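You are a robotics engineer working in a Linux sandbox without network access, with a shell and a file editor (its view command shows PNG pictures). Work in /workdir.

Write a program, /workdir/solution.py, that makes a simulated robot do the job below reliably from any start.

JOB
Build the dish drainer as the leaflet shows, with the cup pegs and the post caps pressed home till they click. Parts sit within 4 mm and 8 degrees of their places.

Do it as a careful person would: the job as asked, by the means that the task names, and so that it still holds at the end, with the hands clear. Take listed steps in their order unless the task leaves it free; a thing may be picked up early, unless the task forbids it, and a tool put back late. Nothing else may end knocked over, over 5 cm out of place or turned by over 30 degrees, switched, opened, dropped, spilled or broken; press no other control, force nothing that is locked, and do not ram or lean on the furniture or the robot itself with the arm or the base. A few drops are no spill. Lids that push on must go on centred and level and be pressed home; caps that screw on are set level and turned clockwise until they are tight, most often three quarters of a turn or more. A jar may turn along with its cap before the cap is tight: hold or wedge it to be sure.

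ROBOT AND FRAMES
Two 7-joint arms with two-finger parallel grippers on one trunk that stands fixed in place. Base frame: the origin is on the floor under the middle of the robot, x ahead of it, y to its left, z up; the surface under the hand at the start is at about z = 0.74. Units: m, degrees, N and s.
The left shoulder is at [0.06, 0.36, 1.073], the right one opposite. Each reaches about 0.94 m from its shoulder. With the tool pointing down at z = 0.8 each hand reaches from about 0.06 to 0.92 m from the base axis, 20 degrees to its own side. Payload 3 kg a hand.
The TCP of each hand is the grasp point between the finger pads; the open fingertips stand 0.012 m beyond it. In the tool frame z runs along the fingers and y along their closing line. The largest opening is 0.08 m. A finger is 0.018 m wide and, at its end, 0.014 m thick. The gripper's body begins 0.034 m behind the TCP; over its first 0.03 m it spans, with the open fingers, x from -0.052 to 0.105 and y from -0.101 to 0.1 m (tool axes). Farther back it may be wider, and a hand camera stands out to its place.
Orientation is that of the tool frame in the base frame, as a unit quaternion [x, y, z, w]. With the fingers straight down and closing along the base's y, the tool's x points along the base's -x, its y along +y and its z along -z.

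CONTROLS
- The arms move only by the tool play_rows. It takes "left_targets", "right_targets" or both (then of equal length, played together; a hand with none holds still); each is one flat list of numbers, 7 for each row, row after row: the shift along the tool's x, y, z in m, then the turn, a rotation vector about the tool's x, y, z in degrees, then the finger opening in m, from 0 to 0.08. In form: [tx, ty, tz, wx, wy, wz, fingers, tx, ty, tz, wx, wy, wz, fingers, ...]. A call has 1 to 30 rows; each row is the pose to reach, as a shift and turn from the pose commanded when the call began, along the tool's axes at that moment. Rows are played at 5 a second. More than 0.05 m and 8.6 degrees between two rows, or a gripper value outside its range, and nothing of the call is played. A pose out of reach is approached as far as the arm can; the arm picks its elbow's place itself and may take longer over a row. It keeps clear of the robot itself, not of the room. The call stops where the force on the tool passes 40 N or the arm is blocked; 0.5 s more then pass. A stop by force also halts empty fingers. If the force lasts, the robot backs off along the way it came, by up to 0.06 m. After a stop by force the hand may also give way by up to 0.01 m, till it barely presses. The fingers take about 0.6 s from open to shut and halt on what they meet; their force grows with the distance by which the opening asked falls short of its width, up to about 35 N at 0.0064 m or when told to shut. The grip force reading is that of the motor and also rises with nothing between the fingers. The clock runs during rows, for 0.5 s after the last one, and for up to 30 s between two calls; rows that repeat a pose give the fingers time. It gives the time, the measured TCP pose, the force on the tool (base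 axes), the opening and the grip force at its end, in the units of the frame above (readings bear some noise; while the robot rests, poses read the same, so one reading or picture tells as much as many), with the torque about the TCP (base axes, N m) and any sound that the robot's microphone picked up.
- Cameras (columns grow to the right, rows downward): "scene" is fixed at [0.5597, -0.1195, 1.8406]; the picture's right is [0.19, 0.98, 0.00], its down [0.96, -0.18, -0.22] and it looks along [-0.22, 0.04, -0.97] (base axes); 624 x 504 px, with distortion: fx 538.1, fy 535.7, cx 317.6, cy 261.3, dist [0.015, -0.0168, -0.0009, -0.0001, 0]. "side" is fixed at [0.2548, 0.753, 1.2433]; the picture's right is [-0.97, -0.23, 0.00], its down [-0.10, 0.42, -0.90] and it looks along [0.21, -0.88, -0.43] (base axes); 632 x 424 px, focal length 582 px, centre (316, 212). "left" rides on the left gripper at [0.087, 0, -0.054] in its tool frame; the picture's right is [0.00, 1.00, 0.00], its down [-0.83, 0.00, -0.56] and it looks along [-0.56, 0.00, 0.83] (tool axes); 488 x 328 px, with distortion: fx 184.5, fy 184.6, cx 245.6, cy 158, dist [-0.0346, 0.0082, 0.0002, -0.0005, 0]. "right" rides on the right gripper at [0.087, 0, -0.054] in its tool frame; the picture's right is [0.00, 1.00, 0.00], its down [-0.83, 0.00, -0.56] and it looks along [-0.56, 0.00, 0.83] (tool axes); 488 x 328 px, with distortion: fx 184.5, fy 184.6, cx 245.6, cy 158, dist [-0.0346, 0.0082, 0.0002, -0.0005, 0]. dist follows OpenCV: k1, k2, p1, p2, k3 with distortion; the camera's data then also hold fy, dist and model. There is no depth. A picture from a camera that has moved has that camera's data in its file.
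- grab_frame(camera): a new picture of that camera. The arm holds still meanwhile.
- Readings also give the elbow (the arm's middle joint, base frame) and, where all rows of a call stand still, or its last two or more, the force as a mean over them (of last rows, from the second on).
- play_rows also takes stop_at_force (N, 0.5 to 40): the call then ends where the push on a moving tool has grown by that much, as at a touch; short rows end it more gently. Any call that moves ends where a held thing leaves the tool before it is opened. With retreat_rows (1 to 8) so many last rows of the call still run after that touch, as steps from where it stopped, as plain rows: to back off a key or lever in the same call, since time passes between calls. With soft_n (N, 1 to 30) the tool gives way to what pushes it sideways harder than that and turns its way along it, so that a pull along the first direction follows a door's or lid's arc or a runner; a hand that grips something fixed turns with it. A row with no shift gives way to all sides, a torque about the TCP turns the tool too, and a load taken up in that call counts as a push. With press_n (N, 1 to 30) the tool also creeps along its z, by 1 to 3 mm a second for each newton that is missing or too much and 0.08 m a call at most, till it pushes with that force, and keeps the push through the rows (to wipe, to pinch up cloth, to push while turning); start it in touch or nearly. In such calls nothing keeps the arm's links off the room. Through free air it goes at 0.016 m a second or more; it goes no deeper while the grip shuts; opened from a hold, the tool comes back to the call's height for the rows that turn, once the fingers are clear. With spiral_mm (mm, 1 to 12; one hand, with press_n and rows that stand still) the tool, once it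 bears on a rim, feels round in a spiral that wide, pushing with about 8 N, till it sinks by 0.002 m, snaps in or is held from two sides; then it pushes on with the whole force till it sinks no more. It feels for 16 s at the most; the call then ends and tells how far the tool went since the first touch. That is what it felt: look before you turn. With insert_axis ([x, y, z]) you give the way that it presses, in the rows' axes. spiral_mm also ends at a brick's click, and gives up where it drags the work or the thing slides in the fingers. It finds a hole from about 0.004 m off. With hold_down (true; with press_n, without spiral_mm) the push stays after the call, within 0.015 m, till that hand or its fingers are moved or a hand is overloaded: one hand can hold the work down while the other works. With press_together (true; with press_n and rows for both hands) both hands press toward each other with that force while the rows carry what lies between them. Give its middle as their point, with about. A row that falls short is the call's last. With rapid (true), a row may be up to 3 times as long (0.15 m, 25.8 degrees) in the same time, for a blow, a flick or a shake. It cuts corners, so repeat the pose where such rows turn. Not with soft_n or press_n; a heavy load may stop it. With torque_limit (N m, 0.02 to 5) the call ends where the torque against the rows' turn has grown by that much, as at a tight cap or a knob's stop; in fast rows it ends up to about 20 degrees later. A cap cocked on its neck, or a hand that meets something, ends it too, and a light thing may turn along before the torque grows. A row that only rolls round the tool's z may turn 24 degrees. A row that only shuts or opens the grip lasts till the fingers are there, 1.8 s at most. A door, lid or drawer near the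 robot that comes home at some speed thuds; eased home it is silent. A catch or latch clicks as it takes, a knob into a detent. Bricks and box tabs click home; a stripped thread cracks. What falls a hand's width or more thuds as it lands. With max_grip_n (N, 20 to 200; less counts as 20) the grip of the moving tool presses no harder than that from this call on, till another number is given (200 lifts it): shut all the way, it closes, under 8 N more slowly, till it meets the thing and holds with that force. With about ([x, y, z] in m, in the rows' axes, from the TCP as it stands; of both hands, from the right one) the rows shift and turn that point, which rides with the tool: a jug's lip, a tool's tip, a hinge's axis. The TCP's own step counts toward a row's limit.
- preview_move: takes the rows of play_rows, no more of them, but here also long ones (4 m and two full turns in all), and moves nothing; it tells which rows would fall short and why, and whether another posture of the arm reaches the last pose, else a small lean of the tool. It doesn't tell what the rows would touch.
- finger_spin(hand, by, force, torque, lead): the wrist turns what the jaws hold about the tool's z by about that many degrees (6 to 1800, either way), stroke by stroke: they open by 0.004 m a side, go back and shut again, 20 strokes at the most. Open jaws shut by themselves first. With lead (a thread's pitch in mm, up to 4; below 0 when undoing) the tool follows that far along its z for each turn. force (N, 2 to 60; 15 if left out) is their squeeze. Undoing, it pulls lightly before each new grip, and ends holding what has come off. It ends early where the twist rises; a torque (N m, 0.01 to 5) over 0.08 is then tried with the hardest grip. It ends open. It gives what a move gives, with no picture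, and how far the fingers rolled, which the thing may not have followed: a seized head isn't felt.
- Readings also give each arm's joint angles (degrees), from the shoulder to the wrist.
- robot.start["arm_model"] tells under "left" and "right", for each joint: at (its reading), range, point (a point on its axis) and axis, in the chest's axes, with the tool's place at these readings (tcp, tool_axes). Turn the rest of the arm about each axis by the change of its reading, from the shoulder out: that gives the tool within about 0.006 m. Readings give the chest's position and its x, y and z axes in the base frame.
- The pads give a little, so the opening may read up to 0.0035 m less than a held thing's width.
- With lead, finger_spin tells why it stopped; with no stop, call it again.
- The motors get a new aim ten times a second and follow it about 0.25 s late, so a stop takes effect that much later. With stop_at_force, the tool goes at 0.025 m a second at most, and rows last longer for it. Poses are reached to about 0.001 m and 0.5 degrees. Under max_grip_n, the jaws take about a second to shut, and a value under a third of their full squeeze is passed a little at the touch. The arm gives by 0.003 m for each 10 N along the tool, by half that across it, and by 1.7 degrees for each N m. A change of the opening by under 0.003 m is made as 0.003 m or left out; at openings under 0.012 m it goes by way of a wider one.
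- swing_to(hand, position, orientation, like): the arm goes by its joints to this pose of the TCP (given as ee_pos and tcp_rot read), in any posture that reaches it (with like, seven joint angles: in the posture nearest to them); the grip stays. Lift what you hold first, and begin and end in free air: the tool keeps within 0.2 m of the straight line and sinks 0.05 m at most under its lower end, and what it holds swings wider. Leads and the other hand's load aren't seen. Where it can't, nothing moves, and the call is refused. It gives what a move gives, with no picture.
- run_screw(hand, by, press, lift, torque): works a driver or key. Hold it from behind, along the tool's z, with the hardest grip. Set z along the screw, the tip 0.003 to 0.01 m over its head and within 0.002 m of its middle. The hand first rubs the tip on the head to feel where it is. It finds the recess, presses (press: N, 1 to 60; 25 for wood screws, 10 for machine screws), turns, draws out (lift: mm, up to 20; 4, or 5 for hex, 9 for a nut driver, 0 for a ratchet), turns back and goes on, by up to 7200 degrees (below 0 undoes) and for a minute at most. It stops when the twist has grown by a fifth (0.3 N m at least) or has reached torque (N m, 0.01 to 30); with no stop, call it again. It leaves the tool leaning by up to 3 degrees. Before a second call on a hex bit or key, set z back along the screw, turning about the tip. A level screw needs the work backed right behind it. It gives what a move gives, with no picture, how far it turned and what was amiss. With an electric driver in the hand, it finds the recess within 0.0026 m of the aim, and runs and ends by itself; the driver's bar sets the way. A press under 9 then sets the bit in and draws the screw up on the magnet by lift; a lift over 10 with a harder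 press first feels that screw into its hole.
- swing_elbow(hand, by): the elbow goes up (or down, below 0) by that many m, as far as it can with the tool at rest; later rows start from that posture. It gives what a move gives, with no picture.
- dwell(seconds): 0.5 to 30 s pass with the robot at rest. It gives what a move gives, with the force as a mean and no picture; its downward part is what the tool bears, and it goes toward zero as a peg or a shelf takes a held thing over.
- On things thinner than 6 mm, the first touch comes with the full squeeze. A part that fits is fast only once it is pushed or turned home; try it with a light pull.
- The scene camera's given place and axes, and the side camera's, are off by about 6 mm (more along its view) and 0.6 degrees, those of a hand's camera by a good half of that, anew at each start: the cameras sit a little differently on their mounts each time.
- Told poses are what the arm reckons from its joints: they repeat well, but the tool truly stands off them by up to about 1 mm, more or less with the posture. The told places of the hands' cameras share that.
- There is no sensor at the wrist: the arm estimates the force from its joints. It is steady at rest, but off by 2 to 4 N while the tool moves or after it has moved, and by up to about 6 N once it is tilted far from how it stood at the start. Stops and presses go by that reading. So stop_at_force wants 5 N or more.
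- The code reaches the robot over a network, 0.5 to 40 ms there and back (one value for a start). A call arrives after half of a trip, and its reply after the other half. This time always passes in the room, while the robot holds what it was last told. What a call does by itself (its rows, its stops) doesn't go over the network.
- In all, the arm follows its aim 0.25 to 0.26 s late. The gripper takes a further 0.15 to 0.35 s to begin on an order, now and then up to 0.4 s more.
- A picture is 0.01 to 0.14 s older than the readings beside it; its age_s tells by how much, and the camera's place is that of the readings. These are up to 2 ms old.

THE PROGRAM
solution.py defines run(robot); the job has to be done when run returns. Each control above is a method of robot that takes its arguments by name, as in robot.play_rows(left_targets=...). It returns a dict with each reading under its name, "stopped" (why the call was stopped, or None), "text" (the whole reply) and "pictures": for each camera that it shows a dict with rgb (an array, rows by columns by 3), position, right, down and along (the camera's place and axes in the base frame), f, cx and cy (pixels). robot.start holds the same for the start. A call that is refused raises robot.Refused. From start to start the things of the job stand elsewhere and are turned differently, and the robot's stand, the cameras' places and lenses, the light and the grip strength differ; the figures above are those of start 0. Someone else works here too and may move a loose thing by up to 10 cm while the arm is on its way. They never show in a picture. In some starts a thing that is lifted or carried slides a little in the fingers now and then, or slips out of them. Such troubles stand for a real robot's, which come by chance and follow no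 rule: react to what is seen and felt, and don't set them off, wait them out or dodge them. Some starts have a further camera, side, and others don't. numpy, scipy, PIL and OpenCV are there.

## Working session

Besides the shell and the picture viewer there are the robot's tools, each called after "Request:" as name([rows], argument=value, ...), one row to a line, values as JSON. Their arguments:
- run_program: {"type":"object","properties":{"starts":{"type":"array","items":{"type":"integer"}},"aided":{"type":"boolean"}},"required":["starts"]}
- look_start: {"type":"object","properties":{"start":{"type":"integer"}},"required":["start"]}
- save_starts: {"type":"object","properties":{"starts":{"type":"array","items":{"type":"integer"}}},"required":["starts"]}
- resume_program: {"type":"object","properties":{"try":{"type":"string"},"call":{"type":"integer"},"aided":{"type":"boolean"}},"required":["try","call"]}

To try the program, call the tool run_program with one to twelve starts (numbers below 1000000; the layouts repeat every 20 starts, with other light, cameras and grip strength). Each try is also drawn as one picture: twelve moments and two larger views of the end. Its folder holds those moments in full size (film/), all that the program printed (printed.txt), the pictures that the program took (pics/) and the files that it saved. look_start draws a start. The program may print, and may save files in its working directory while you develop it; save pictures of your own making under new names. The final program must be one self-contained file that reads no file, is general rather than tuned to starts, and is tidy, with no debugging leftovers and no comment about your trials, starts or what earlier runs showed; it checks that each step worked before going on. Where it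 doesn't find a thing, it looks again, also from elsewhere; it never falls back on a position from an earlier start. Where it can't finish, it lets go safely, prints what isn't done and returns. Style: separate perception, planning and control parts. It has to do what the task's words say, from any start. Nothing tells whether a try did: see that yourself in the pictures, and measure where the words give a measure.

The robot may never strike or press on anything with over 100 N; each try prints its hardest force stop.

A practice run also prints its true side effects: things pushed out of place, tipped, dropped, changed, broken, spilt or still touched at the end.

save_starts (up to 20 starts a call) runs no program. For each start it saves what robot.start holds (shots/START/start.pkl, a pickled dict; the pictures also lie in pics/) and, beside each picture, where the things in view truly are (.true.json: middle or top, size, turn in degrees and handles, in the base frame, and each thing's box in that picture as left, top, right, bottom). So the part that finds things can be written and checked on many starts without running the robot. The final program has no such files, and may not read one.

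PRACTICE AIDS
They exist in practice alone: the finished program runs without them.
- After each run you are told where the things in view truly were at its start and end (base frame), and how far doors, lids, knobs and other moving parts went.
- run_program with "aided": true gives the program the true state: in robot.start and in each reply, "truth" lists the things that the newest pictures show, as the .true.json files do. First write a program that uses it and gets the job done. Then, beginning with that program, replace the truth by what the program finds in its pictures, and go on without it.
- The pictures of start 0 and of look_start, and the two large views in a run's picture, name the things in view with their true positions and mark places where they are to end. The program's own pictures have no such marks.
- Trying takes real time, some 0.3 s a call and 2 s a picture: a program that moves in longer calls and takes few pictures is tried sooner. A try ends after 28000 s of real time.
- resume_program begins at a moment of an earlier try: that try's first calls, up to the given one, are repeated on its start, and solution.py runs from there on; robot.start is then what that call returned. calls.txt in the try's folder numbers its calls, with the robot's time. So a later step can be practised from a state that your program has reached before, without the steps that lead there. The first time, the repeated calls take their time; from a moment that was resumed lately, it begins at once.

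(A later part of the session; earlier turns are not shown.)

```bash
cd /workdir/dev; sed -n 1,330p p4_plan.py
```

```text
# ---------------------------------------------------------------------------
# Planning
# ---------------------------------------------------------------------------

SIDES = {"left": 1, "right": -1}
OTHER = {"left": "right", "right": "left"}
LEANS = (0, 10, -10, 20, -20, 30, -30)
SKEWS = (0, 15, -15, 30, -30, 45, -45)
SHORTS = (0, 0.003, 0.006, 0.008, 0.0095)
EASY, HARD = 3.0, 5.0
PARKED_JOINTS = [-45, 0, 0, 135, 0, 45, -45]
LANE = ((0, 0.24), (-0.15, 0.22), (-0.15, 0.1), (-0.15, -0.03), (-0.15, -0.22), (0, -0.25))

# A way for the hand to stand on a part: its turn about the part's axis, and the fingers' opening.
Stand = namedtuple("Stand", "cost turn opening")
Plan = namedtuple("Plan", "cost side part grip take put")
Grasp = namedtuple("Grasp", "cost side part grip skew width handed opening blockers", defaults=(0, ()))
Stroke = namedtuple("Stroke", "cost side start shift on_top")
NO_STAND = Stand(np.inf, 0, 0)


def shoulder(side):
    return np.array([0.06, 0.36 * SIDES[side], 1.073])


def bearing(side, tool):
    x, y, _ = tool[:3, 3] - shoulder(side)
    return np.degrees(np.arctan2(y, x))


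def aimed(x, y, z, yaw=0.0, pitch=0.0, roll=0.0):
    """The tool's pose: pointing down with this yaw, and then leaning by the pitch and roll."""
    return pose(x, y, z, yaw) @ twist([0, 0, 0, roll, pitch, 0]) @ DOWN


def tool_angles(side, tool):
    """The tool's yaw, counted within the wrist's range, and its pitch and roll."""
    _, _, z, w = Rotation.from_matrix((tool @ DOWN)[:3, :3]).as_quat()
    yaw = 2 * np.degrees(np.arctan2(z, w))
    roll, pitch = difference(pose(yaw=yaw), tool @ DOWN)[3:5]
    middle = bearing(side, tool) - 45 * SIDES[side]
    return np.array([middle + wrap(yaw - middle), pitch, roll])


def wrist(side, tool):
    """The middle of the wrist, which lies behind the hand and toward the shoulder."""
    behind = carry(tool, [0, 0, -0.21])
    toward = shoulder(side) - behind
    return behind + 0.088 * unit(toward - tool[:3, 2] * (toward @ tool[:3, 2]))


def stretch(side, tool):
    return np.linalg.norm(wrist(side, tool) - shoulder(side))


def strain(side, tool):
    """How awkward a pose is for the arm; infinite if it is out of reach."""
    yaw, towards = tool_angles(side, tool)[0], bearing(side, tool)
    near, far = sorted((stretch(side, tool), stretch(side, shifted(tool, z=0.12))))
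    hand = carry(tool, [(0, 0, 0), (0, 0, -0.2)])[:, :2] - shoulder(OTHER[side])[:2]
    crosses = np.linalg.norm(hand, axis=1).min() < 0.3 or (hand[:, 1] * SIDES[side]).min() < -0.1
    if abs(yaw - towards + 45 * SIDES[side]) > 150 or near < 0.205 or far > 0.71 or crosses:
        return np.inf
    return abs(yaw - towards / 3) / 90 + max(0.24 - near, far - 0.66, 0) * 50


def within_reach(side, tool, reserve=0.03):
    """The pose, drawn toward the shoulder or away from it as far as the arm needs."""
    out = pose(yaw=bearing(side, tool))[:3, 0] * 0.01
    while stretch(side, tool) > 0.715 - reserve:
        tool = shifted(tool, *-out)
    while stretch(side, tool) < 0.205 + reserve:
        tool = shifted(tool, *out)
    return tool


def parking(side):
    return aimed(0.38, 0.68 * SIDES[side], 1.08)


def viewpoint(side, x, y, height, yaw=0, pitch=0):
    """The tool's pose that puts its camera at this height over a place on the table."""
    tool = pose(x, y, TABLE + height, yaw, pitch) @ DOWN @ pose(*-CAMERA[:3, 3])
    return within_reach(side, tool)


def grip_on(shape, lean):
    """The tool's pose on a part; a leaning hand grips higher, to keep its fingertips off the ground."""
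    handling = HANDLING[shape]
    height = handling.height + 0.009 * abs(np.sin(np.radians(lean)))
    return pose(z=height, yaw=handling.yaw, pitch=lean) @ DOWN


def gripping(place, grip):
    """The tool's pose for this grip on a part that may lean a little: the hand does not lean with it."""
    tool = upright(place) @ grip
    tool[:3, 3] = carry(place, grip[:3, 3])
    return tool


def settled(held, grip):
    """A part's pose in the tool frame once the pads have centred it and squared it up."""
    off = difference(np.eye(4), inverse(held @ grip))
    return inverse(grip @ pose(off[0], 0, off[2], pitch=off[4]))


def gap(boxes, tool, tops):
    """The least room between these boxes of the hand and the points, on its way straight down."""
    down = -tool[2, :3]
    level = unit(np.cross(np.eye(3), down))
    normals = np.r_[level, -level, np.diag(np.sign(down))]
    normals = normals[np.linalg.norm(normals, axis=1) > 0.5]
    ends = normals @ boxes.mean(1).T + np.abs(normals) @ (boxes[:, 1] - boxes[:, 0]).T / 2
    distances = normals @ tool[:3, :3].T @ (tops - tool[:3, 3]).T
    return (distances[:, None] - ends[..., None]).max(0).min(initial=1.0)


def underside(boxes, tool):
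    """The height of the lowest corner of these boxes of the hand."""
    return (carry(tool, boxes.mean(1))[:, 2] - (boxes[:, 1] - boxes[:, 0]) / 2 @ np.abs(tool[2, :3])).min()


def hand_room(side, tool, tops):
    lowest = underside(HAND, tool)
    if lowest < TABLE:
        return lowest - TABLE
    tops = tops[tops[:, 2] > lowest - 0.015]
    to_wrist = wrist(side, tool) - tops
    to_wrist[:, 2] = np.maximum(to_wrist[:, 2], 0)
    return min(lowest - TABLE, gap(HAND, tool, tops), np.linalg.norm(to_wrist, axis=1).min(initial=1.0) - 0.075)


def crowding(side, tool, width, tops, clutter):
    """The cost of coming straight down to a pose, and the best opening for it.

    The clutter's heights are only upper bounds, so the hand may cut into them, at a price.
    """
    room = hand_room(side, tool, tops)
    if room < 0.003:
        return np.inf, 0
    room = min(room, hand_room(side, tool, clutter) - CELL / 2)
    if room < -0.02:
        return np.inf, 0
    tops = np.r_[tops, clutter]
    tops = tops[np.linalg.norm(tops[:, :2] - tool[:2, 3], axis=1) < width / 2 + 0.05]
    choices = []
    for slack, cost in ((0.007, 0), (0.005, 0.3), (0.0035, 0.7), (0.0025, 1.4)):
        free = gap(finger_boxes(width + 2 * slack), tool, tops)
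        choices.append((cost + max(0.005 - free, 0) * 500 if free > 0.001 else np.inf, width + 2 * slack))
    cost, opening = min(choices)
    return cost + max(0.015 - room, 0) * 200, opening


def around(points, place, radius=0.26):
    return points[np.linalg.norm(points[:, :2] - place[:2, 3], axis=1) < radius]


def is_barred(side, tool, barred):
    return any(side == arm and (np.abs(tool - other) < (0.15, 0.15, 0.15, 0.01)).all() for arm, other in barred)


def best_stand(side, shape, place, grip, tops, clutter, barred=()):
    tops, clutter = around(tops, place), around(clutter, place)
    step = shape.symmetry or (5 if shape is CAP else 15)
    tools = {turn: place @ pose(yaw=turn) @ grip for turn in range(0, 360, step)}
    best = NO_STAND
    for cost, turn in sorted((strain(side, tool), turn) for turn, tool in tools.items()):
        if cost >= best.cost:
            break
        if not is_barred(side, tools[turn], barred):
            more, opening = crowding(side, tools[turn], HANDLING[shape].width, tops, clutter)
            best = min(best, Stand(cost + more, turn, opening))
    return best


def plan_move(world, parts, target, barred=(), sides=tuple(SIDES)):
    """The best part, arm and grasp for bringing one of these parts to the target; None if none does."""
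    shape, best = parts[0].shape, None
    beside = {part: world.tops(part) for part in parts}
    nearest = min(apart(part.pose, target) for part in parts)
    detours = {part: 5 * (apart(part.pose, target) - nearest) for part in parts}
    there = world.tops(*world.hands, *(parts if len(parts) == 1 else ()))
    clutter = world.clutter if target[2, 3] < TABLE + 0.005 else world.clutter[:0]
    for lean in LEANS:
        grip, cost = grip_on(shape, lean), abs(lean) / 10
        for side in sides:
            if best and best.cost <= cost:
                return best
            put = best_stand(side, shape, target, grip, there, clutter, barred)
            for part in parts if put.cost < np.inf else ():
                take = best_stand(side, shape, upright(part.pose), grip, beside[part], world.clutter, barred)
                total = cost + put.cost + take.cost + detours[part]
                if total < (best.cost if best else np.inf):
                    best = Plan(total, side, part, grip, take, put)
    return best


def cost_to_take(world, part, place, leans=LEANS):
    """How hard it would be to pick the part up, if it stood at this place."""
    tops, best = world.tops(part), np.inf
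    for lean in leans:
        for side in SIDES if best > abs(lean) / 10 else ():
            stand = best_stand(side, part.shape, place, grip_on(part.shape, lean), tops, world.clutter)
            best = min(best, stand.cost + abs(lean) / 10)
    return best


def free_places(world, part, starts, radius, margin):
    """Poses on the bare table where the part has room, shifted as little as may be from the starts."""
    edge = table_grid(CELL, 0)[~world.bench]
    ground = cKDTree(np.r_[world.tops(part), world.clutter, edge][:, :2])
    outline = part.shape.points[:: 1 + len(part.shape.points) // 80]
    steps = (0.005, 0.02) if part.shape is RAIL else (0.02, 0.02)
    for x, y in sorted(lattice(*(spaced(-radius, radius, step) for step in steps)), key=np.linalg.norm):
        for start in starts:
            points = carry(start, outline) + (x, y, 0)
            if world.on_table(points).all() and ground.query(points[:, :2])[0].min() > margin:
                yield shifted(start, x, y)


def plan_setting_aside(world, part, suits, radius):
    """The nearest free place that suits, on the table or in the part's rack, and the move there."""
    here = at_height(upright(part.pose), TABLE)
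    turns = (0, wrap(heading(world.base) - heading(here), 180)) if part.shape is RAIL else (0,)
    places = free_places(world, part, [here @ pose(yaw=turn) for turn in turns], radius, 0.012)
    if part.shape in IN_RACK:
        places = sorted(world.free_holes(part.shape), key=lambda hole: apart(hole, here))
    if not part.fallen and cost_to_take(world, part, upright(part.pose)) < np.inf:
        for place in itertools.islice(filter(suits, places), 30):
            plan = plan_move(world, [part], place)
            if plan:
                return plan, place
    return None


def plan_clearing(world):
    """The next move for a loose part that the growing drainer would put out of the hands' reach."""
    for part in world.parts(RAIL) + world.parts(CAP):
        later = world.at_step(part.shape).changed(world.parts(RAIL))
        cost = cost_to_take(later, part, upright(part.pose))
        if cost > HARD and cost > cost_to_take(world, part, upright(part.pose)) + 1:
            move = plan_making_room(world, part)
            if move:
                return move
    return None


def plan_making_room(world, part):
    """Set the part aside, or else first a part that takes up the room for it."""
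    def handy(scene, item, place):
        return cost_to_take(scene.at_step(item.shape), item, place, (0,)) < EASY

    def aside(scene, radius):
        return plan_setting_aside(scene, part, lambda place: handy(scene, part, place), radius)

    def out_of_the_way(other, wish):
        wished = Thing(part.shape, wish)

        def suits(place):
            moved = Thing(other.shape, place)
            return (apart(place, other.pose) > 0.004 and between(moved, wished) > 0.015
                    and handy(world.changed(come=[wished]), other, place)
                    and handy(world.changed([other], [moved]), part, wish))

        return plan_setting_aside(world, other, suits, 0.2)

    move = aside(world, 0.1)
    for other in world.parts(RAIL) + world.parts(CAP):
        if move is None and other is not part and between(part, other) < 0.08:
            freed_move = aside(world.changed([other]), 0.1)
            move = freed_move and out_of_the_way(other, freed_move[1])
    return move or aside(world, 0.3)


def plan_relay(world, part, target):
    """A move to a place from which one arm can bring the part to the target."""
    def suits(place):
        moved = Thing(part.shape, place)
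        scene = world.changed([part], [moved])
        return cost_to_take(scene, moved, place, (0,)) < EASY and plan_move(scene, [moved], target) is not None

    return plan_setting_aside(world, part, suits, 0.3)


def ways_to_grip(part):
    """The handles of a part that lies anyhow, each with a pose of the tool on it from above."""
    steps = range(0, 360, 15)
    turns = Rotation.from_euler("XY", lattice(steps, steps), degrees=True).as_matrix()
    for handle in HANDLES[part.shape]:
        frame = part.pose @ handle.frame
        if not handle.flat:
            frame = frame @ pose(roll=-np.degrees(np.arctan2(frame[2, 1], frame[2, 2])))
        axes = frame[:3, :3] @ (turns[np.abs(turns[:, 1, 1]) > 0.99] if handle.flat else turns)
        for attitude in axes[(axes[:, 2, 2] < -0.65) & (np.abs(axes[:, 2, 1]) < 0.55)]:
            tool = frame.copy()
            tool[:3, :3] = attitude
            yield handle, tool


def offer(side, grip):
    """The giving hand's pose that shows a part upright, in mid air, to the other hand."""
    x, y, _ = grip[:3, 2]
    tool = pose(yaw=-80 * SIDES[side] - np.degrees(np.arctan2(y, x))) @ grip
    tool[:3, 3] = 0.36, -0.05 * SIDES[side], 0.95
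    return tool


def leaves_room(shape, handle, grip):
    """Whether the other hand can take the part from above out of this grip."""
    camera_away = carry(inverse(grip), [0, 0, HANDLING[shape].height])[0] < 0
    return handle.spare and camera_away and abs(grip[2, 2]) < 0.3


def way_to_lay(shape, held):
    """The cost and the tool's pose for letting go of a part low over the table, upright if it can stand."""
    ways, fingers = [], finger_boxes(0.03)
    rolls = (45, -45) if shape is RAIL else ()
    for pitch, roll in [(pitch, 0) for pitch in range(-20, 61, 10)] + [(0, roll) for roll in rolls]:
        tool = aimed(0, 0, 0, 0, pitch, roll)
        part = Thing(shape, tool @ held)
        foot = part.points[:, 2].min()
        lowest = min(foot, underside(fingers, tool) - 0.001, underside(HAND, tool) - 0.006)
        slant = abs(wrap(tilt(part.pose), 180 if shape is RAIL else 360))
        if shape in (CAP, RAIL) or (shape is POT and slant < 10):
            cost = max(slant - 25, slant / 10) / 10
        else:
            cost = (part.middle[2] - lowest) * 40
        ways.append((cost + (foot - lowest) * 40 + abs(pitch) / 100, at_height(tool, TABLE - lowest)))
```

```bash
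cd /workdir/dev; sed -n 330,600p p4_plan.py; cat p5_control.py
```

```text
        ways.append((cost + (foot - lowest) * 40 + abs(pitch) / 100, at_height(tool, TABLE - lowest)))
    return min(ways, key=lambda way: way[0])


def plan_laying_down(world, side, load, width, barred):
    """The tool's pose from which to let go of a load, at a free place that both hands reach."""
    part = way_to_lay(load.shape, load.pose)[1] @ load.pose
    x, y, _ = part[:3, 1 if load.shape is RAIL else 2]
    facing = wrap(heading(world.base), 180) - np.degrees(np.arctan2(y, x))
    turns = (90, -90) if load.shape is RAIL else (0, 45, -45, 90, -90, 180)
    starts, tops = [pose(0.33, 0, 0, facing + turn) @ part for turn in turns], world.tops()
    lying = grasps(Thing(load.shape, part), SIDES) if tilt(part) > 60 else []
    retakes = [grasp for grasp in lying if grasp.handed and not grasp.skew][:6]

    def easy_to_retake(place):
        near, laid = around(tops, place), Thing(load.shape, shifted(place, z=0.002))
        return any(strain(grasp.side, place @ grasp.grip) < EASY
                   and grasp_cost(grasp._replace(part=laid), near, world.clutter)[0] < EASY for grasp in retakes)

    for margin, choosy in ((0.05, retakes), (0.03, retakes), (0.03, False), (0.012, False)):
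        for place in itertools.islice(free_places(world, load, starts, 0.28, margin), 300):
            tool = place @ inverse(load.pose)
            cost = strain(side, tool) + crowding(side, tool, width, around(tops, tool), world.clutter)[0]
            if cost < HARD and not is_barred(side, tool, barred) and (not choosy or easy_to_retake(place)):
                return tool
    return None


def skewing(tool, skew):
    """A turn about the plumb line through the TCP."""
    return pose(*tool[:3, 3], skew) @ pose(*-tool[:3, 3])


def grasp_cost(grasp, tops, clutter):
    """The cost of a grasp among these points, and the opening for it.

    Pads that stand askew to the part turn it as they close, and it needs room for that.
    """
    part, skew, slant = grasp.part, grasp.skew, np.radians(abs(grasp.skew))
    tool = part.pose @ grasp.grip
    cost, opening = crowding(grasp.side, tool, grasp.width / np.cos(slant) + 0.021 * np.tan(slant), tops, clutter)
    fingers = finger_boxes(opening)
    if cost == np.inf or opening > 0.08 or underside(fingers, tool) < TABLE + 0.0008:
        return np.inf, 0
    ready, boxes = tool @ pose(z=-0.03), np.r_[HAND, fingers]
    rooms = [gap(boxes, ready, np.r_[tops, part.tops]), gap(boxes, DOWN, carry(DOWN @ inverse(tool), part.points))]
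    for turn in (skew / 2, skew) if skew else ():
        rooms.append(gap(part.shape.box, shifted(skewing(tool, turn) @ part.pose, z=0.007), tops) + 0.003)
    return (cost, opening) if min(rooms) > 0.001 else (np.inf, 0)


def hindrance(grasp, tops):
    """What these points add to the cost of a grasp."""
    return grasp_cost(grasp, tops, tops[:0])[0] - grasp_cost(grasp, tops[:0], tops[:0])[0]


def grasps(part, takers):
    """All grasps on a part that lies anyhow, whatever lies round it, the easiest first."""
    shape, choices = part.shape, []
    for handle, square in ways_to_grip(part):
        if underside(HAND, square @ pose(z=-SHORTS[-1])) < TABLE + 0.003:
            continue
        grip = inverse(part.pose) @ square
        cost = tilt(square @ DOWN) / 30 + abs(square[2, 1]) * 4 + np.linalg.norm(square[:3, 3] - part.middle) * 10
        laying = 5 + way_to_lay(shape, inverse(grip))[0]
        for side in SIDES:
            handed = (OTHER[side] in takers and leaves_room(shape, handle, grip)
                      and strain(side, offer(side, grip)) < np.inf)
            choices += [Grasp(cost + laying * (not handed) + abs(skew) / 5, side, part,
                              inverse(part.pose) @ skewing(square, skew) @ square, skew, handle.width, handed)
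                        for skew in SKEWS]
    return sorted(choices, key=lambda choice: choice.cost)


def takers_for(world, part, target, barred):
    """The arms that could bring a part down on the target."""
    tops = world.tops(part)
    return [side for side in SIDES if target is not None and any(
        best_stand(side, part.shape, target, grip_on(part.shape, lean), tops, tops[:0], barred).cost < np.inf
        for lean in LEANS)]


def plan_rescue(world, part, choices, barred, movable):
    """The best of these grasps on a part that lies anyhow.

    The grasp names those of the movable things that have to be taken out of its way first.
    """
    tops, clutter = around(world.tops(part, *movable), part.pose), around(world.clutter, part.pose)
    others = {other: near for other in movable if len(near := around(other.tops, part.pose))}
    best, least = None, np.inf
    for full in choices:
        if full.cost >= least:
            break
        if hand_room(full.side, part.pose @ full.grip @ pose(z=-SHORTS[-1]), tops) < 0.003:
            continue
        for short in SHORTS:
            grasp = full._replace(part=part, grip=full.grip @ pose(z=-short))
            cost = full.cost + short * 150 + strain(grasp.side, part.pose @ grasp.grip)
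            if cost >= least or is_barred(grasp.side, part.pose @ grasp.grip, barred):
                break
            if cost + grasp_cost(grasp, tops, clutter)[0] < least:
                blockers = [other for other, near in others.items() if hindrance(grasp, near) > HARD]
                staying = np.concatenate([tops] + [near for other, near in others.items() if other not in blockers])
                more, opening = grasp_cost(grasp, staying, clutter)
                cost += more + 10 * len(blockers)
                if cost < least:
                    best, least = grasp._replace(cost=cost, opening=opening, blockers=blockers), cost
    return best


def plan_stowing(world, blocker, grasp):
    """A move that takes a blocker out of a grasp's way, to where it can be picked up again."""
    def suits(place):
        tops = Thing(blocker.shape, place).tops
        return (hindrance(grasp, tops) < EASY
                and cost_to_take(world.changed([grasp.part]), blocker, place) < HARD)

    return plan_setting_aside(world, blocker, suits, 0.3)


def plan_unblocking(world, part, choices, barred):
    """The grasp on a stray part and, if something stands in its way, the move that has to come first."""
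    movable = world.movable(part)
    while (grasp := plan_rescue(world, part, choices, barred, movable)) and grasp.blockers:
        for blocker in sorted(grasp.blockers, key=lambda other: -other.middle[2]):
            if move := plan_stowing(world, blocker, grasp):
                return grasp, move
        movable = [other for other in movable if other not in grasp.blockers]
    return grasp, None


def ways_to_stroke(part, way):
    """Starts for the shut fingertips to shift a part this way: from behind it, or else bearing on its top."""
    sign, tops = SIGNS[part.shape][0], part.tops
    hand, half = np.r_[HAND, SHUT], sign.mark.points[:, 0].max() - 0.01
    spots = carry(part.pose @ sign.spine, lattice(spaced(-half, half, 0.03), [0], [0]))
    for spot, turn, pitch in itertools.product(spots, range(0, 360, 45), (0, 20, -20, 40, -40)):
        spot[2] = tops[np.linalg.norm(tops[:, :2] - spot[:2], axis=1) < 0.015, 2].max()
        tool = aimed(0, 0, 0, np.degrees(np.arctan2(way[1], way[0])) + turn, pitch)
        on_top = shifted(tool, *spot - carry(tool, [-0.009 * np.sign(pitch), 0, 0.012]))
        behind = shifted(on_top, z=part.points[:, 2].min() + 0.004 - spot[2])
        while (room := gap(hand, behind, tops)) < 0.003:
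            behind = shifted(behind, *(room - 0.005) * way)
        cost = abs(pitch) / 20 + turn % 90 / 45
        for side in SIDES:
            yield Stroke(cost + np.linalg.norm(spot - part.middle) * 10, side, behind, 0.004 * way, False)
            if tool[:3, 2] @ way > -0.05:
                yield Stroke(cost + 3 + (spot - part.middle) @ way * 10, side, on_top, 0 * way, True)


def is_clear(stroke, tops):
    tools = [shifted(stroke.start, *share * stroke.shift) for share in spaced(0, 1, 0.2)]
    return all(hand_room(stroke.side, tool, tops) > 0.004 and gap(SHUT, tool, tops) > 0.001
               and strain(stroke.side, tool) < HARD for tool in tools)


def slides(world, part, way, tops, barred):
    """The part as it slides ever farther along a free way, each time with the best stroke for that."""
    least, strokes = min(gap(part.shape.box, shifted(part.pose, z=0.005), tops) - 0.002, 0), None
    for distance in np.arange(0.015, 0.22, 0.015):
        shift = (distance + 0.008) * way
        if gap(part.shape.box, shifted(part.pose, *shift + (0, 0, 0.005)), tops) <= least:
            return
        if not world.on_table(part.points + shift + 0.02 * way).all():
            return
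        strokes = strokes or sorted(ways_to_stroke(part, way), key=lambda each: each.cost + strain(each.side, each.start))
        while is_barred(*strokes[0][1:3], barred) or not is_clear(stroke := strokes[0]._replace(shift=strokes[0].shift + shift), tops):
            if not (strokes := strokes[1:]):
                return
        yield distance, Thing(part.shape, shifted(part.pose, *distance * way)), stroke


def plan_nudge(world, part, choices, barred, depth=2):
    """The first of the strokes that bring a part, along free ways, to where it can be gripped."""
    tops = around(np.r_[world.tops(part), world.clutter], part.pose, 0.45)
    spine = heading(part.pose @ SIGNS[part.shape][0].spine)
    ways = [list(slides(world, part, pose(yaw=spine + turn)[:3, 0], tops, barred)) for turn in range(0, 360, 45)]
    for _, moved, stroke in sorted(sum(ways, []), key=lambda stop: stop[0] + stop[2].cost / 100):
        if plan_unblocking(world.changed([part], [moved]), moved, choices, ())[0]:
            return stroke
    for _, moved, stroke in (way[-1] for way in ways if way and depth > 1):
        if plan_nudge(world.changed([part], [moved]), moved, choices, (), depth - 1):
            return stroke
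    return None


def track(corners):
    """Points 1 cm apart along a level way."""
    legs = zip(corners, corners[1:])
    return np.concatenate([a + np.outer(spaced(0, 1, CELL / (np.linalg.norm(b - a) + 1e-6)), b - a) for a, b in legs])


def path(side, corners, step=0.045, turn=8.0):
    """Poses on straight lines from corner to corner, turning the way that the wrist's range allows."""
    stations, tools = [np.r_[tool[:3, 3], tool_angles(side, tool)] for tool in corners], []
    for first, change in zip(stations, np.diff(stations, axis=0)):
        count = int(max(np.linalg.norm(change[:3]) / step, np.linalg.norm(change[3:]) / turn)) + 1
        tools += [aimed(*(first + change * k / count)) for k in range(1, count + 1)]
    return tools


def clear_heights(world, tools, load=None):
    """For each pose, the TCP's height at which the hand and its load clear what lies under and near them."""
    tops, step = np.r_[world.tops(), world.clutter], 0.004
    ground = np.full(table_grid(step, 0).shape[:2], TABLE + 0.01, np.float32)
    np.maximum.at(ground, cells(tops, step), tops[:, 2])
    ground = cv2.dilate(ground, cv2.getStructuringElement(cv2.MORPH_ELLIPSE, (11, 11)))
    carried = np.r_[HAND_POINTS, load.points] if load else HAND_POINTS
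    hanging = [carry(at_height(tool, 0), carried) for tool in tools]
    return np.array([(ground[cells(points, step)] - points[:, 2]).max() for points in hanging]) + 0.035


def over_all(world, tool, load=None):
    """The pose, raised if need be to clear what lies under it."""
    return at_height(tool, max(tool[2, 3], clear_heights(world, [tool], load)[0])) if world else tool


def plan_views(world, side, point, height, spread):
    """Poses that show a point from several sides; the hand keeps back from what would force it up."""
    tools = []
    for x, y in point[:2] + spread * np.array([(-0.3, 0), (-1.2, 0.8), (0.1, 1), (0.1, -1), (-1.2, -0.8)]):
        choices = {back: over_all(world, viewpoint(side, x - back, y, height, 0, 15 - 200 * back))
                   for back in (0, 0.05, 0.1)}
        tools.append(choices[min(choices, key=lambda back: (choices[back] @ CAMERA)[2, 3] + 0.7 * back)])
    return tools


def plan_route(world, side, start, end):
    """The corners of a way for a load: round tall things, among which a fallen part is out of reach."""
    tops = np.r_[world.tops(), world.clutter]
    tall = cKDTree(tops[tops[:, 2] > TABLE + 0.06, :2])
    facing = pose(*world.base[:2, 3], 1.0, wrap(heading(world.base), 180))
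    lane = [facing @ pose(x, y) @ DOWN for x, y in LANE]
    lane = [tool[:2, 3] for tool in lane if 0.22 < stretch(side, tool) < 0.66]
    detours = [lane[first:last][::way] for first in range(len(lane)) for last in range(first, len(lane) + 1)
               for way in (1, -1)]

    def cost(corners):
        points = track(corners)
        return (1 + 5 * np.clip(2 - tall.query(points)[0] / 0.04, 0, 1)).sum()

    return min(([start[:2, 3], *detour, end[:2, 3]] for detour in detours), key=cost)


def plan_way(world, side, start, end, load, direct):
    """Poses that lead up, across and down to the end; a load is carried as low as the things on its way allow."""
    corners = [start[:2, 3], end[:2, 3]]
    if load and load.shape not in (HOOP, RAIL) and not direct:
        corners = plan_route(world, side, start, end)
    angles = np.linspace(tool_angles(side, start), tool_angles(side, end), len(corners))
    height = max(start[2, 3], end[2, 3])
    way = [aimed(*corner, height, *angle) for corner, angle in zip(corners, angles)]
    tools = [within_reach(side, tool, 0.012) for tool in way[:1] + path(side, way, 0.025)]
    heights = clear_heights(world, tools, load) if world else np.zeros(len(tools))
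    if not load:
        return [within_reach(side, at_height(tool, max(height, *heights)), 0.012) for tool in way] + [end]
    heights[[0, -1]] = np.maximum(heights[[0, -1]], (start[2, 3], end[2, 3]))
    ramps = 0.025 * np.abs(np.arange(len(tools)) - np.arange(len(tools))[:, None])
    note('  route', np.array(corners).ravel(), np.round((heights - ramps).max(1)[::2], 2))  # DEBUG
    return [at_height(tool, z) for tool, z in zip(tools, (heights - ramps).max(1))] + [end]


# ---------------------------------------------------------------------------
# Control
# ---------------------------------------------------------------------------

class Trouble(Exception):
    """A step did not work."""


class Stuck(Exception):
    """The job cannot be finished."""


class Missed(Trouble):
    """A part has left the fingers, or is not where it was thought to be."""

    def __init__(self, shape, point):
        super().__init__(f"a {shape.name} has gone astray")
        self.shape, self.point = shape, point


class Arm:
    """One arm. Its poses are those that its camera's data give, which are the most exact."""

    def __init__(self, robot, side):
        self.robot, self.side = robot, side
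        self.mount, self.bias, self.clicks = np.eye(4), np.zeros(3), 0
        self.load = self.origin = None
        self.read(robot.start)
        self.aim, self.opening = self.tool, min(self.width, 0.08)

    def read(self, reply):
        self.tool = np.eye(4)
        self.tool[:3, :3] = Rotation.from_quat(reply[f"{self.side}_tcp_rot"]).as_matrix()
        self.tool[:3, 3] = reply[f"{self.side}_ee_pos"] + self.bias
        self.width = reply[f"{self.side}_gripper_width"]
        self.elbow = np.array(reply[f"{self.side}_elbow"])
        self.twisted = abs(reply[f"{self.side}_joint angles"][2]) > 70
        self.joints, self.text = reply[f"{self.side}_joint angles"], reply.get("text", "")  # DEBUG
        self.force = np.array(reply[f"{self.side}_contact_force"])  # DEBUG
        self.stopped = reply.get("stopped")
        _LAST.update(time=reply.get("time"))  # DEBUG
        heard = [line for line in reply.get("text", "").splitlines() if line.startswith("heard")]
        self.clicks += any("snap" in line or "click" in line for line in heard)
        if heard or self.stopped: note('   !', self.side, heard, (self.stopped or '').split(';')[0].replace('the force on the tool changed by as much as was asked', 'F'), self.tool, self.force)  # DEBUG

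    def check_load(self):
        if self.load and (self.width < 0.003 or "left the tool" in (self.stopped or "")):
            shape, self.load, self.origin = self.load.shape, None, None
            note('SLIP', shape.name, self.tool)  # DEBUG
            raise Missed(shape, self.tool[:3, 3])

    def links(self):
        """Solids that enclose the arm as it stands."""
        joints = [shoulder(self.side), self.elbow, wrist(self.side, self.tool), self.tool[:3, 3]]
        cube = lattice(*[(-0.07, 0.07)] * 3)
        return [np.r_[start + cube, end + cube] for start, end in zip(joints, joints[1:])]

    def look(self):
        reply = self.robot.grab_frame(camera=self.side)
        view = View(reply["pictures"][self.side], self.mount, self.width)
        self.bias = self.bias + view.tool[:3, 3] - self.tool[:3, 3]
        self.aim = self.tool = view.tool
        keep(reply, self.side, self)  # DEBUG
        return view

    def rows(self, poses):
        rows = [np.r_[difference(self.aim, goal), self.opening] for goal in poses]
        return {f"{self.side}_targets": np.concatenate(rows).tolist()}

    def order(self, control, goal, **arguments):
        """Call one of the robot's controls, which is to end at the goal; False if the call was stopped."""
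        try:
            self.read(control(**arguments))
        except self.robot.Refused as refusal:
            raise Trouble(f"a move was refused: {refusal}") from refusal
        self.aim = self.tool if self.stopped else goal
        self.check_load()
        return not self.stopped

    def play(self, poses, **options):
        debug_drop(self, poses, options)  # DEBUG
        return self.order(self.robot.play_rows, poses[-1], **self.rows(poses), **options)

    def swing_to_parking(self):
        goal = parking(self.side)
        note('SWING', self.side, self.tool, np.round(self.joints))  # DEBUG
        self.order(self.robot.swing_to, goal, hand=self.side, position=goal[:3, 3].tolist(),
                   orientation=Rotation.from_matrix(goal[:3, :3]).as_quat().tolist(), like=PARKED_JOINTS)

    def raise_elbow(self):
        """Bring the elbow back up, if it has drifted round to one side."""
        reach = unit((wrist(self.side, self.tool) - shoulder(self.side)) * (1, 1, 0))
        note('   elbow', self.side, round(np.cross(reach, self.elbow - shoulder(self.side))[2], 3), np.round(self.joints))  # DEBUG
        if abs(np.cross(reach, self.elbow - shoulder(self.side))[2]) > 0.1:
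            self.order(self.robot.swing_elbow, self.aim, hand=self.side, by=0.2)
            note('   raised', self.side, round(np.cross(reach, self.elbow - shoulder(self.side))[2], 3), np.round(self.joints), difference(self.aim, self.tool) * 1e3)  # DEBUG

    def move(self, *goals, step=0.045, **options):
        """Go through the goals in free air; False if the arm was stopped or fell short."""
        poses = path(self.side, [self.aim, *goals], step) + [goals[-1]]
        for first in range(0, len(poses), 30):
            if not self.play(poses[first:first + 30], **options):
                return False
            error = difference(self.aim, self.tool)
            if np.linalg.norm(error[:3]) > 0.006 or np.linalg.norm(error[3:]) > 2:
                note('   short', self.side, self.aim, error * [1e3, 1e3, 1e3, 1, 1, 1], np.round(self.joints), [l[-90:] for l in self.text.splitlines() if 'row' in l and 'short' in l or 'would' in l or 'reach' in l][:1])  # DEBUG
                self.aim = self.tool
                return False
        return True

    def creep(self, goal):
        """Go slowly to the goal, among things; False if the hand touched one."""
        return self.move(goal, step=0.008, stop_at_force=8)

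    def close_in(self, goal, tolerance):
        """Bring the open fingers round a part; False, and back out, if they touch more than this short of it."""
        start = self.aim
        if self.move(goal, step=0.0045, stop_at_force=7):
            return True
        note(' touch', (self.tool - goal)[:3, 3] * 1e3)  # DEBUG
        there = np.linalg.norm((self.tool - goal)[:3, 3]) < tolerance
        self.move(shifted(self.tool, *0.0007 * unit((start - goal)[:3, 3])) if there else start, step=0.005)
        return there

    def lift(self, height, step=0.045):
        self.move(shifted(self.aim, z=height), step=step)

    def push(self, z, force):
        """Go slowly down to this height, or until the tool bears with this force."""
        poses = path(self.side, [self.aim, at_height(self.aim, z)], 0.0025)
        for first in range(0, len(poses), 25):
            if not self.play(poses[first:first + 25], stop_at_force=force):
                break
        note('   push', round(z, 4), self.tool, self.force)  # DEBUG
        if not self.stopped:
            self.play([at_height(self.aim, self.tool[2, 3])] * 2)

    def bear_down(self, poses, force, **options):
        """Go through the poses while pressing straight down with this force."""
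        self.play(poses, press_n=force, insert_axis=(-self.aim[2, :3]).tolist(), **options)
        self.aim = self.tool

    def feel_round(self):
        """Search in a spiral for the hole that the held part has missed."""
        self.bear_down([self.aim] * 10, 10, spiral_mm=4)

    def grip(self, width):
        """Shut the fingers; False, with the fingers open again, if what they meet is not this wide."""
        opening, self.opening = self.opening, 0.0
        self.play([self.aim] * 3)
        note(' grip', self.width, self.force)  # DEBUG
        holds = abs(self.width + 0.001 - width) < 0.003
        if not holds:
            self.release(opening)
        return holds

    def release(self, opening):
        self.opening, self.load, self.origin = min(opening, 0.08), None, None
        self.play([self.aim] * 3)
```

```bash
cd /workdir/dev; sed -n 1,320p p6_job.py
```

```text
# ---------------------------------------------------------------------------
# The job
# ---------------------------------------------------------------------------

MOST_STEPS = 90


class Job:
    def __init__(self, robot):
        self.robot, self.world = robot, None
        self.arms = {side: Arm(robot, side) for side in SIDES}
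        self.barred, self.missed = [], []

    # -- getting about

    def park(self, arm):
        """Bring a hand out of the way; a level one first goes forward, round its own shoulder."""
        goal, sign = parking(arm.side), SIDES[arm.side]
        if apart(arm.tool, goal) < 0.02 and not arm.twisted:
            return
        if tilt(arm.aim @ DOWN) > 70:
            self.hover(arm, shifted(arm.aim, 0.08, 0.1 * sign))
            self.travel(arm, aimed(0.5, 0.4 * sign, 1.08, -60 * sign))
        if not self.travel(arm, goal) or arm.twisted:
            arm.move(at_height(arm.aim, max(arm.aim[2, 3], goal[2, 3])))
            arm.swing_to_parking()
        arm.raise_elbow()

    def travel(self, arm, goal):
        """Go to the goal over all things; False if the arm was stopped, or fell short twice."""
        for direct in (False, True):
            if arm.move(*plan_way(self.world, arm.side, arm.aim, goal, arm.load, direct)) or arm.stopped:
                return not arm.stopped
            arm.raise_elbow()
        return False

    def hover(self, arm, goal):
        """Travel to the goal, or to as far over it as the things under it ask."""
        return self.travel(arm, over_all(self.world, goal, arm.load))

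    def take_over(self, side):
        """The arm of this side, with the other one out of its way."""
        for arm in self.arms.values():
            if arm.side != side or arm.twisted:
                self.park(arm)
        self.arms[side].raise_elbow()
        return self.arms[side]

    def view_from(self, arm, *place):
        return self.view_at(arm, over_all(self.world, viewpoint(arm.side, *place)))

    def view_at(self, arm, tool):
        goal = within_reach(arm.side, tool)
        if not self.travel(arm, goal) and apart(arm.tool, goal) > 0.05:
            self.park(arm)
            self.travel(arm, goal)
        return arm.look()

    def scene_view(self):
        for arm in self.arms.values():
            self.park(arm)
        reply = self.robot.grab_frame(camera="scene")
        keep(reply, "scene", None)  # DEBUG
        return View(reply["pictures"]["scene"], links=[link for arm in self.arms.values() for link in arm.links()])

    # -- finding things

    def locate_base(self, scene):
        """The base's rough pose, from the scene camera or else from the hands."""
        base = find_base(scene)
        for side, y in (("right", -0.15), ("left", 0.05), ("right", -0.4), ("left", 0.3)):
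            if base is None:
                base = find_base(self.view_from(self.take_over(side), 0.48, y, 0.41, 0, 20))
        if base is None:
            raise Trouble("the drainer's base was not found")
        return at_height(upright(base), TABLE)

    def calibrate(self, arm, base):
        """Find the camera's seat from views of the base; gives these views and the base's pose."""
        sign = SIDES[arm.side]
        for shift in (0, 0.02, -0.02):
            x, y = base[0, 3], base[1, 3] + shift
            views = [self.view_from(arm, x - 0.05, y + 0.03 * sign, 0.40, 0, 25)]
            found = find_base(views[0])
            if found is not None:
                base = at_height(upright(found), TABLE)
            x, y = base[0, 3], base[1, 3] + shift
            views += [self.view_from(arm, x + dx, y + dy * sign, height, yaw * sign) for dx, dy, height, yaw in
                      ((-0.045, -0.07, 0.23, 55), (-0.06, 0.03, 0.17, 0), (-0.07, -0.03, 0.23, 0), (0, 0.09, 0.23, -90))]
            result = calibrate(views, base)
            if result:
                arm.mount = result[0]
                note('calibrated', arm.side, difference(np.eye(4), result[0]), result[1])  # DEBUG
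                return views, result[1]
        raise Trouble(f"the {arm.side} hand's camera could not be calibrated")

    def side_views(self, arm, base, places):
        x, y = base[:2, 3]
        return [self.view_from(arm, x + dx, y + dy * SIDES[arm.side], 0.41, 0, pitch) for dx, dy, pitch in places]

    def survey(self):
        for arm in self.arms.values():
            arm.opening = 0.0
            arm.move(at_height(arm.aim, 1.08))
        scene = self.scene_view()
        base, views = self.locate_base(scene), []
        for side in SIDES:
            arm = self.take_over(side)
            close, seen = self.calibrate(arm, base)
            for view in views:
                view.align(base, seen)
            base = seen
            views += close + self.side_views(arm, base, ((-0.04, 0.30, 25), (0.06, 0.47, 5)))
        seen = find_base(scene)
        if seen is not None and apart(seen, base) < 0.03:
            scene.align(upright(seen), base)
            views.append(scene)
        self.world = World(base)
        self.world.survey(views)
        for support, places in ((0.65, ((-0.12, 0.18, 25), (0.1, 0.28, 15))), (0.58, ((-0.1, 0.5, 25), (0, 0.1, 10)))):
            if self.world.missing():
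                for side in SIDES:
                    views += self.side_views(self.take_over(side), base, places)
                self.world.survey(views, support)
        dump('world', self.world)  # DEBUG
        if _CFG.get('only'): raise SystemExit  # DEBUG

    def look_round(self, point, height, spread):
        """Views of a point from several sides, by the arm that is nearer to it."""
        arm = self.take_over(min(SIDES, key=lambda side: np.linalg.norm((point - shoulder(side))[:2])))
        arm.opening = 0.0
        return [self.view_at(arm, tool) for tool in plan_views(self.world, arm.side, point, height, spread)]

    def examine(self, part):
        """The part as close views show it, or None if they show none."""
        height = part.middle[2] - TABLE + (0.26 if part.shape is RAIL else 0.16)
        views = self.look_round(part.middle, height, 0.12 if part.shape is RAIL else 0.06)
        if self.world.on_base(pose(*part.middle), 0.03):
            self.track_base(views, 0.015, part.solids)
        self.world.refresh(views, part.middle)
        strays = self.world.find_stray(views, part.shape, part.middle, 0.05, 0.006)
        return strays[0] if strays else None

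    def hunt(self, shape, point):
        """Search for a part: round a point, then all over the table, and then all again from nearer."""
        world = self.world
        for height, step, area in ((0.33, 0.3, (0.42, 0.5, -0.52, 0.5)), (0.25, 0.22, (0.37, 0.6, -0.6, 0.52))):
            zones = table_grid(step, TABLE, area).reshape(-1, 3)
            zones = sorted(zones[world.on_table(zones)], key=lambda zone: np.linalg.norm(zone - point))
            for zone in [point, *zones]:
                note('HUNT', shape.name, zone)  # DEBUG
                dump('d%03d' % _N[0], world)  # DEBUG
                views = self.look_round(zone, height, 0.4 * step)
                world.refresh(views, zone)
                for guess in world.find_stray(views, shape, zone, 0.8 * step, 0.02)[:3]:
                    if part := self.examine(guess):
                        note('FOUND', shape.name, part.middle, round(tilt(part.pose)), debug_truth(part))  # DEBUG
                        world.take_in(part)
                        return
            if _CFG.get('most'): break  # DEBUG
        raise Stuck(f"no further {shape.name} was found that the hands can get at")

    def track_base(self, views, radius, carried=()):
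        """Refine the base's pose on these views; False if they don't show it where it was."""
        world = self.world
        guess = at_height(world.base, TABLE + 0.0005)
        found = fit(views, BASE, guess, freed(BASE), world.solids() + list(carried), radius)
        note(' base', found)  # DEBUG
        if found.support > 0.55 and found.count > 100:
            world.base = found.pose
        return found.support > 0.55

    def refind_base(self, arm):
        x, y = self.world.base[:2, 3]
        for dx, dy in ((-0.05, 0), (-0.1, 0.1), (-0.1, -0.1)):
            view = self.view_from(arm, x + dx, y + dy, 0.40, 0, 25)
            base = find_base(view, 0.4)
            if base is not None:
                self.world.base = upright(base)
                if self.track_base([view], 0.008):
                    return
        raise Trouble("the drainer's base is lost")

    # -- taking

    def measure(self, arm, plan, giver):
        """Look at the part from two heights, and end just over it; gives its pose as the hand faces it."""
        part, shape = plan.part, plan.part.shape
        racked = shape in IN_RACK
        model, solids = shape.sunk(0.015) if racked else part.model, self.world.solids(part)
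        spread, variants = freed(shape) + (0, 0, 0, 2, 0.3, 0) * np.array(racked), leanings(shape)
        place = upright(part.pose) @ pose(yaw=plan.take.turn)
        if giver:
            pads = inverse(place) @ giver.tool
            spread = freed(shape) + (0, 0, 0.002, 3, 3, 0)
            variants = [pads @ pose(pitch=swing) @ inverse(pads) for swing in spaced(-12, 12, 2)]
        top = place[2, 3] + shape.height
        over = at_height(place @ plan.grip, max(top + 0.15, TABLE + 0.21))
        views = []
        if shape is RAIL or giver:
            aside = place[:3, 1] if shape is RAIL else over[:3, 1]
            self.travel(arm, within_reach(arm.side, shifted(over, *(0.11 * aside))))
            views.append(arm.look())
        if not self.travel(arm, over):
            self.bar(arm, place @ plan.grip)
        views.insert(0, arm.look())
        first = fit(views, model, place, spread, solids, 0.025 if shape is RAIL else 0.012, variants)
        note(' high', first, difference(upright(first.pose), first.pose)[3:5])  # DEBUG
        if first.support < 0.5:
            self.lose(part)
        if not arm.creep(at_height(gripping(first.pose, plan.grip), top + 0.035)):
            self.bar(arm, place @ plan.grip)
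        low = arm.look()
        second = fit([low], model, first.pose, None, solids, 0.003)
        both = fit([low] + views, model, first.pose, spread, solids)
        note(' low', second, both, difference(upright(both.pose), both.pose)[3:5])  # DEBUG
        if min(second.support, both.support) < 0.45:
            self.lose(part)
        part.pose = both.pose @ pose(yaw=-plan.take.turn)
        return both.pose

    def bar(self, arm, tool):
        self.barred.append((arm.side, tool))
        raise Trouble("the hand did not get to its place")

    def lose(self, part):
        if part not in self.world.loose:
            raise Trouble(f"a {part.shape.name} could not be handed over")
        self.world.loose.remove(part)
        raise Missed(part.shape, part.middle)

    def take(self, arm, plan, giver=None):
        """Grip a standing part and draw it clear of its place, or of the giver's fingers."""
        part, shape = plan.part, plan.part.shape
        arm.opening = plan.take.opening
        place = self.measure(arm, plan, giver)
        goal = gripping(place, plan.grip)
        arm.move(at_height(goal, arm.aim[2, 3]))
        if not arm.close_in(goal, 0.004):
            self.bar(arm, goal)
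        if not arm.grip(HANDLING[shape].width):
            self.lose(part)
        if giver:
            giver.release(giver.width + 0.016)
            giver.move(giver.aim @ pose(z=-0.06), step=0.01)
        else:
            self.world.loose.remove(part)
        view = arm.look()
        arm.load = Thing(shape, settled(inverse(view.tool) @ place, plan.grip))
        arm.origin = arm.aim if shape in IN_RACK and not giver else None
        debug_arm_drop(arm, plan.part, giver)  # DEBUG
        debug_hold(view, shape, arm.load.pose, 'grip')  # DEBUG
        arm.lift(0.03, step=0.015)

    def refit(self, part, views):
        found = fit_fallen(views, part.model, part.pose, self.world.screens(part))
        note(' lying', found, (found.pose - part.pose)[:3, 3] * 1e3, debug_truth(Thing(part.shape, found.pose)))  # DEBUG
        if found.support < 0.4 and found.count > 40:
            self.lose(part)
        part.pose = found.pose
        part.rest_on_table()

    def pick_up(self, arm, grasp):
        """Grip a part that lies anyhow, and lift it clear; should that fail, another grasp is tried next."""
        part, views = grasp.part, []

        def ready(rise=0.0, aside=0.0):
            return shifted(part.pose @ grasp.grip @ pose(0, aside, -0.03), z=rise)

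        arm.opening = grasp.opening
        self.barred.append((arm.side, part.pose @ grasp.grip))
        for aside in (0.04, -0.04):
            self.hover(arm, ready(0.1, aside))
            views.append(arm.look())
        self.refit(part, views)
        if not (self.hover(arm, ready(0.1)) and arm.creep(ready())):
            raise Trouble("the hand did not get to its place")
        self.refit(part, [arm.look()] + views)
        goal = part.pose @ grasp.grip
        arm.move(ready(), step=0.005)
        if not (arm.close_in(goal, 0.0025) and arm.grip(grasp.width)):
            arm.move(ready(), step=0.005)
            self.lose(part)
        self.world.loose.remove(part)
        arm.load = Thing(part.shape, inverse(arm.tool) @ skewing(arm.tool, grasp.skew) @ part.pose)
        arm.look()  # DEBUG
        if not arm.move(shifted(arm.aim, z=0.05), step=0.005, stop_at_force=12):
            arm.move(goal, step=0.005, stop_at_force=7)
            arm.release(grasp.opening)
            raise Missed(part.shape, part.middle)

    def check_hold(self, arm, view):
        """The held part's pose in the tool frame, as it is now."""
        shape, held = arm.load.shape, arm.load.pose
        handling = HANDLING[shape]
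        debug_hold(view, shape, held, 'hold')  # DEBUG
        if shape is POST and arm.width < handling.width - 0.005:
            found = fit_held(view, shape, held, 0.015, 0.036)
        elif handling.swing or handling.slide:
            found = fit_held(view, shape, held, -0.003, handling.slide)
        else:
            return held
        note('   hold', round(arm.width, 4), difference(held @ pose(z=handling.height), found.pose @ pose(z=handling.height)) * [1e3, 1e3, 1e3, 1, 1, 1], round(found.support, 2))  # DEBUG
        return found.pose if found.support > 0.45 else held

    # -- putting

    def line_up(self, arm, plan, index):
        """Bring the held part to just over its place; gives the tool's pose that would seat it."""
        shape, world = plan.part.shape, self.world
        entry, held, views = HANDLING[shape].entry, arm.load.pose, []

        def goal(rise):
            return shifted(world.slot(shape, index) @ pose(yaw=plan.put.turn) @ inverse(held), z=rise)

        if not self.hover(arm, goal(entry + 0.04)):
            self.bar(arm, goal(0))
        for radius in (0.008, 0):
```

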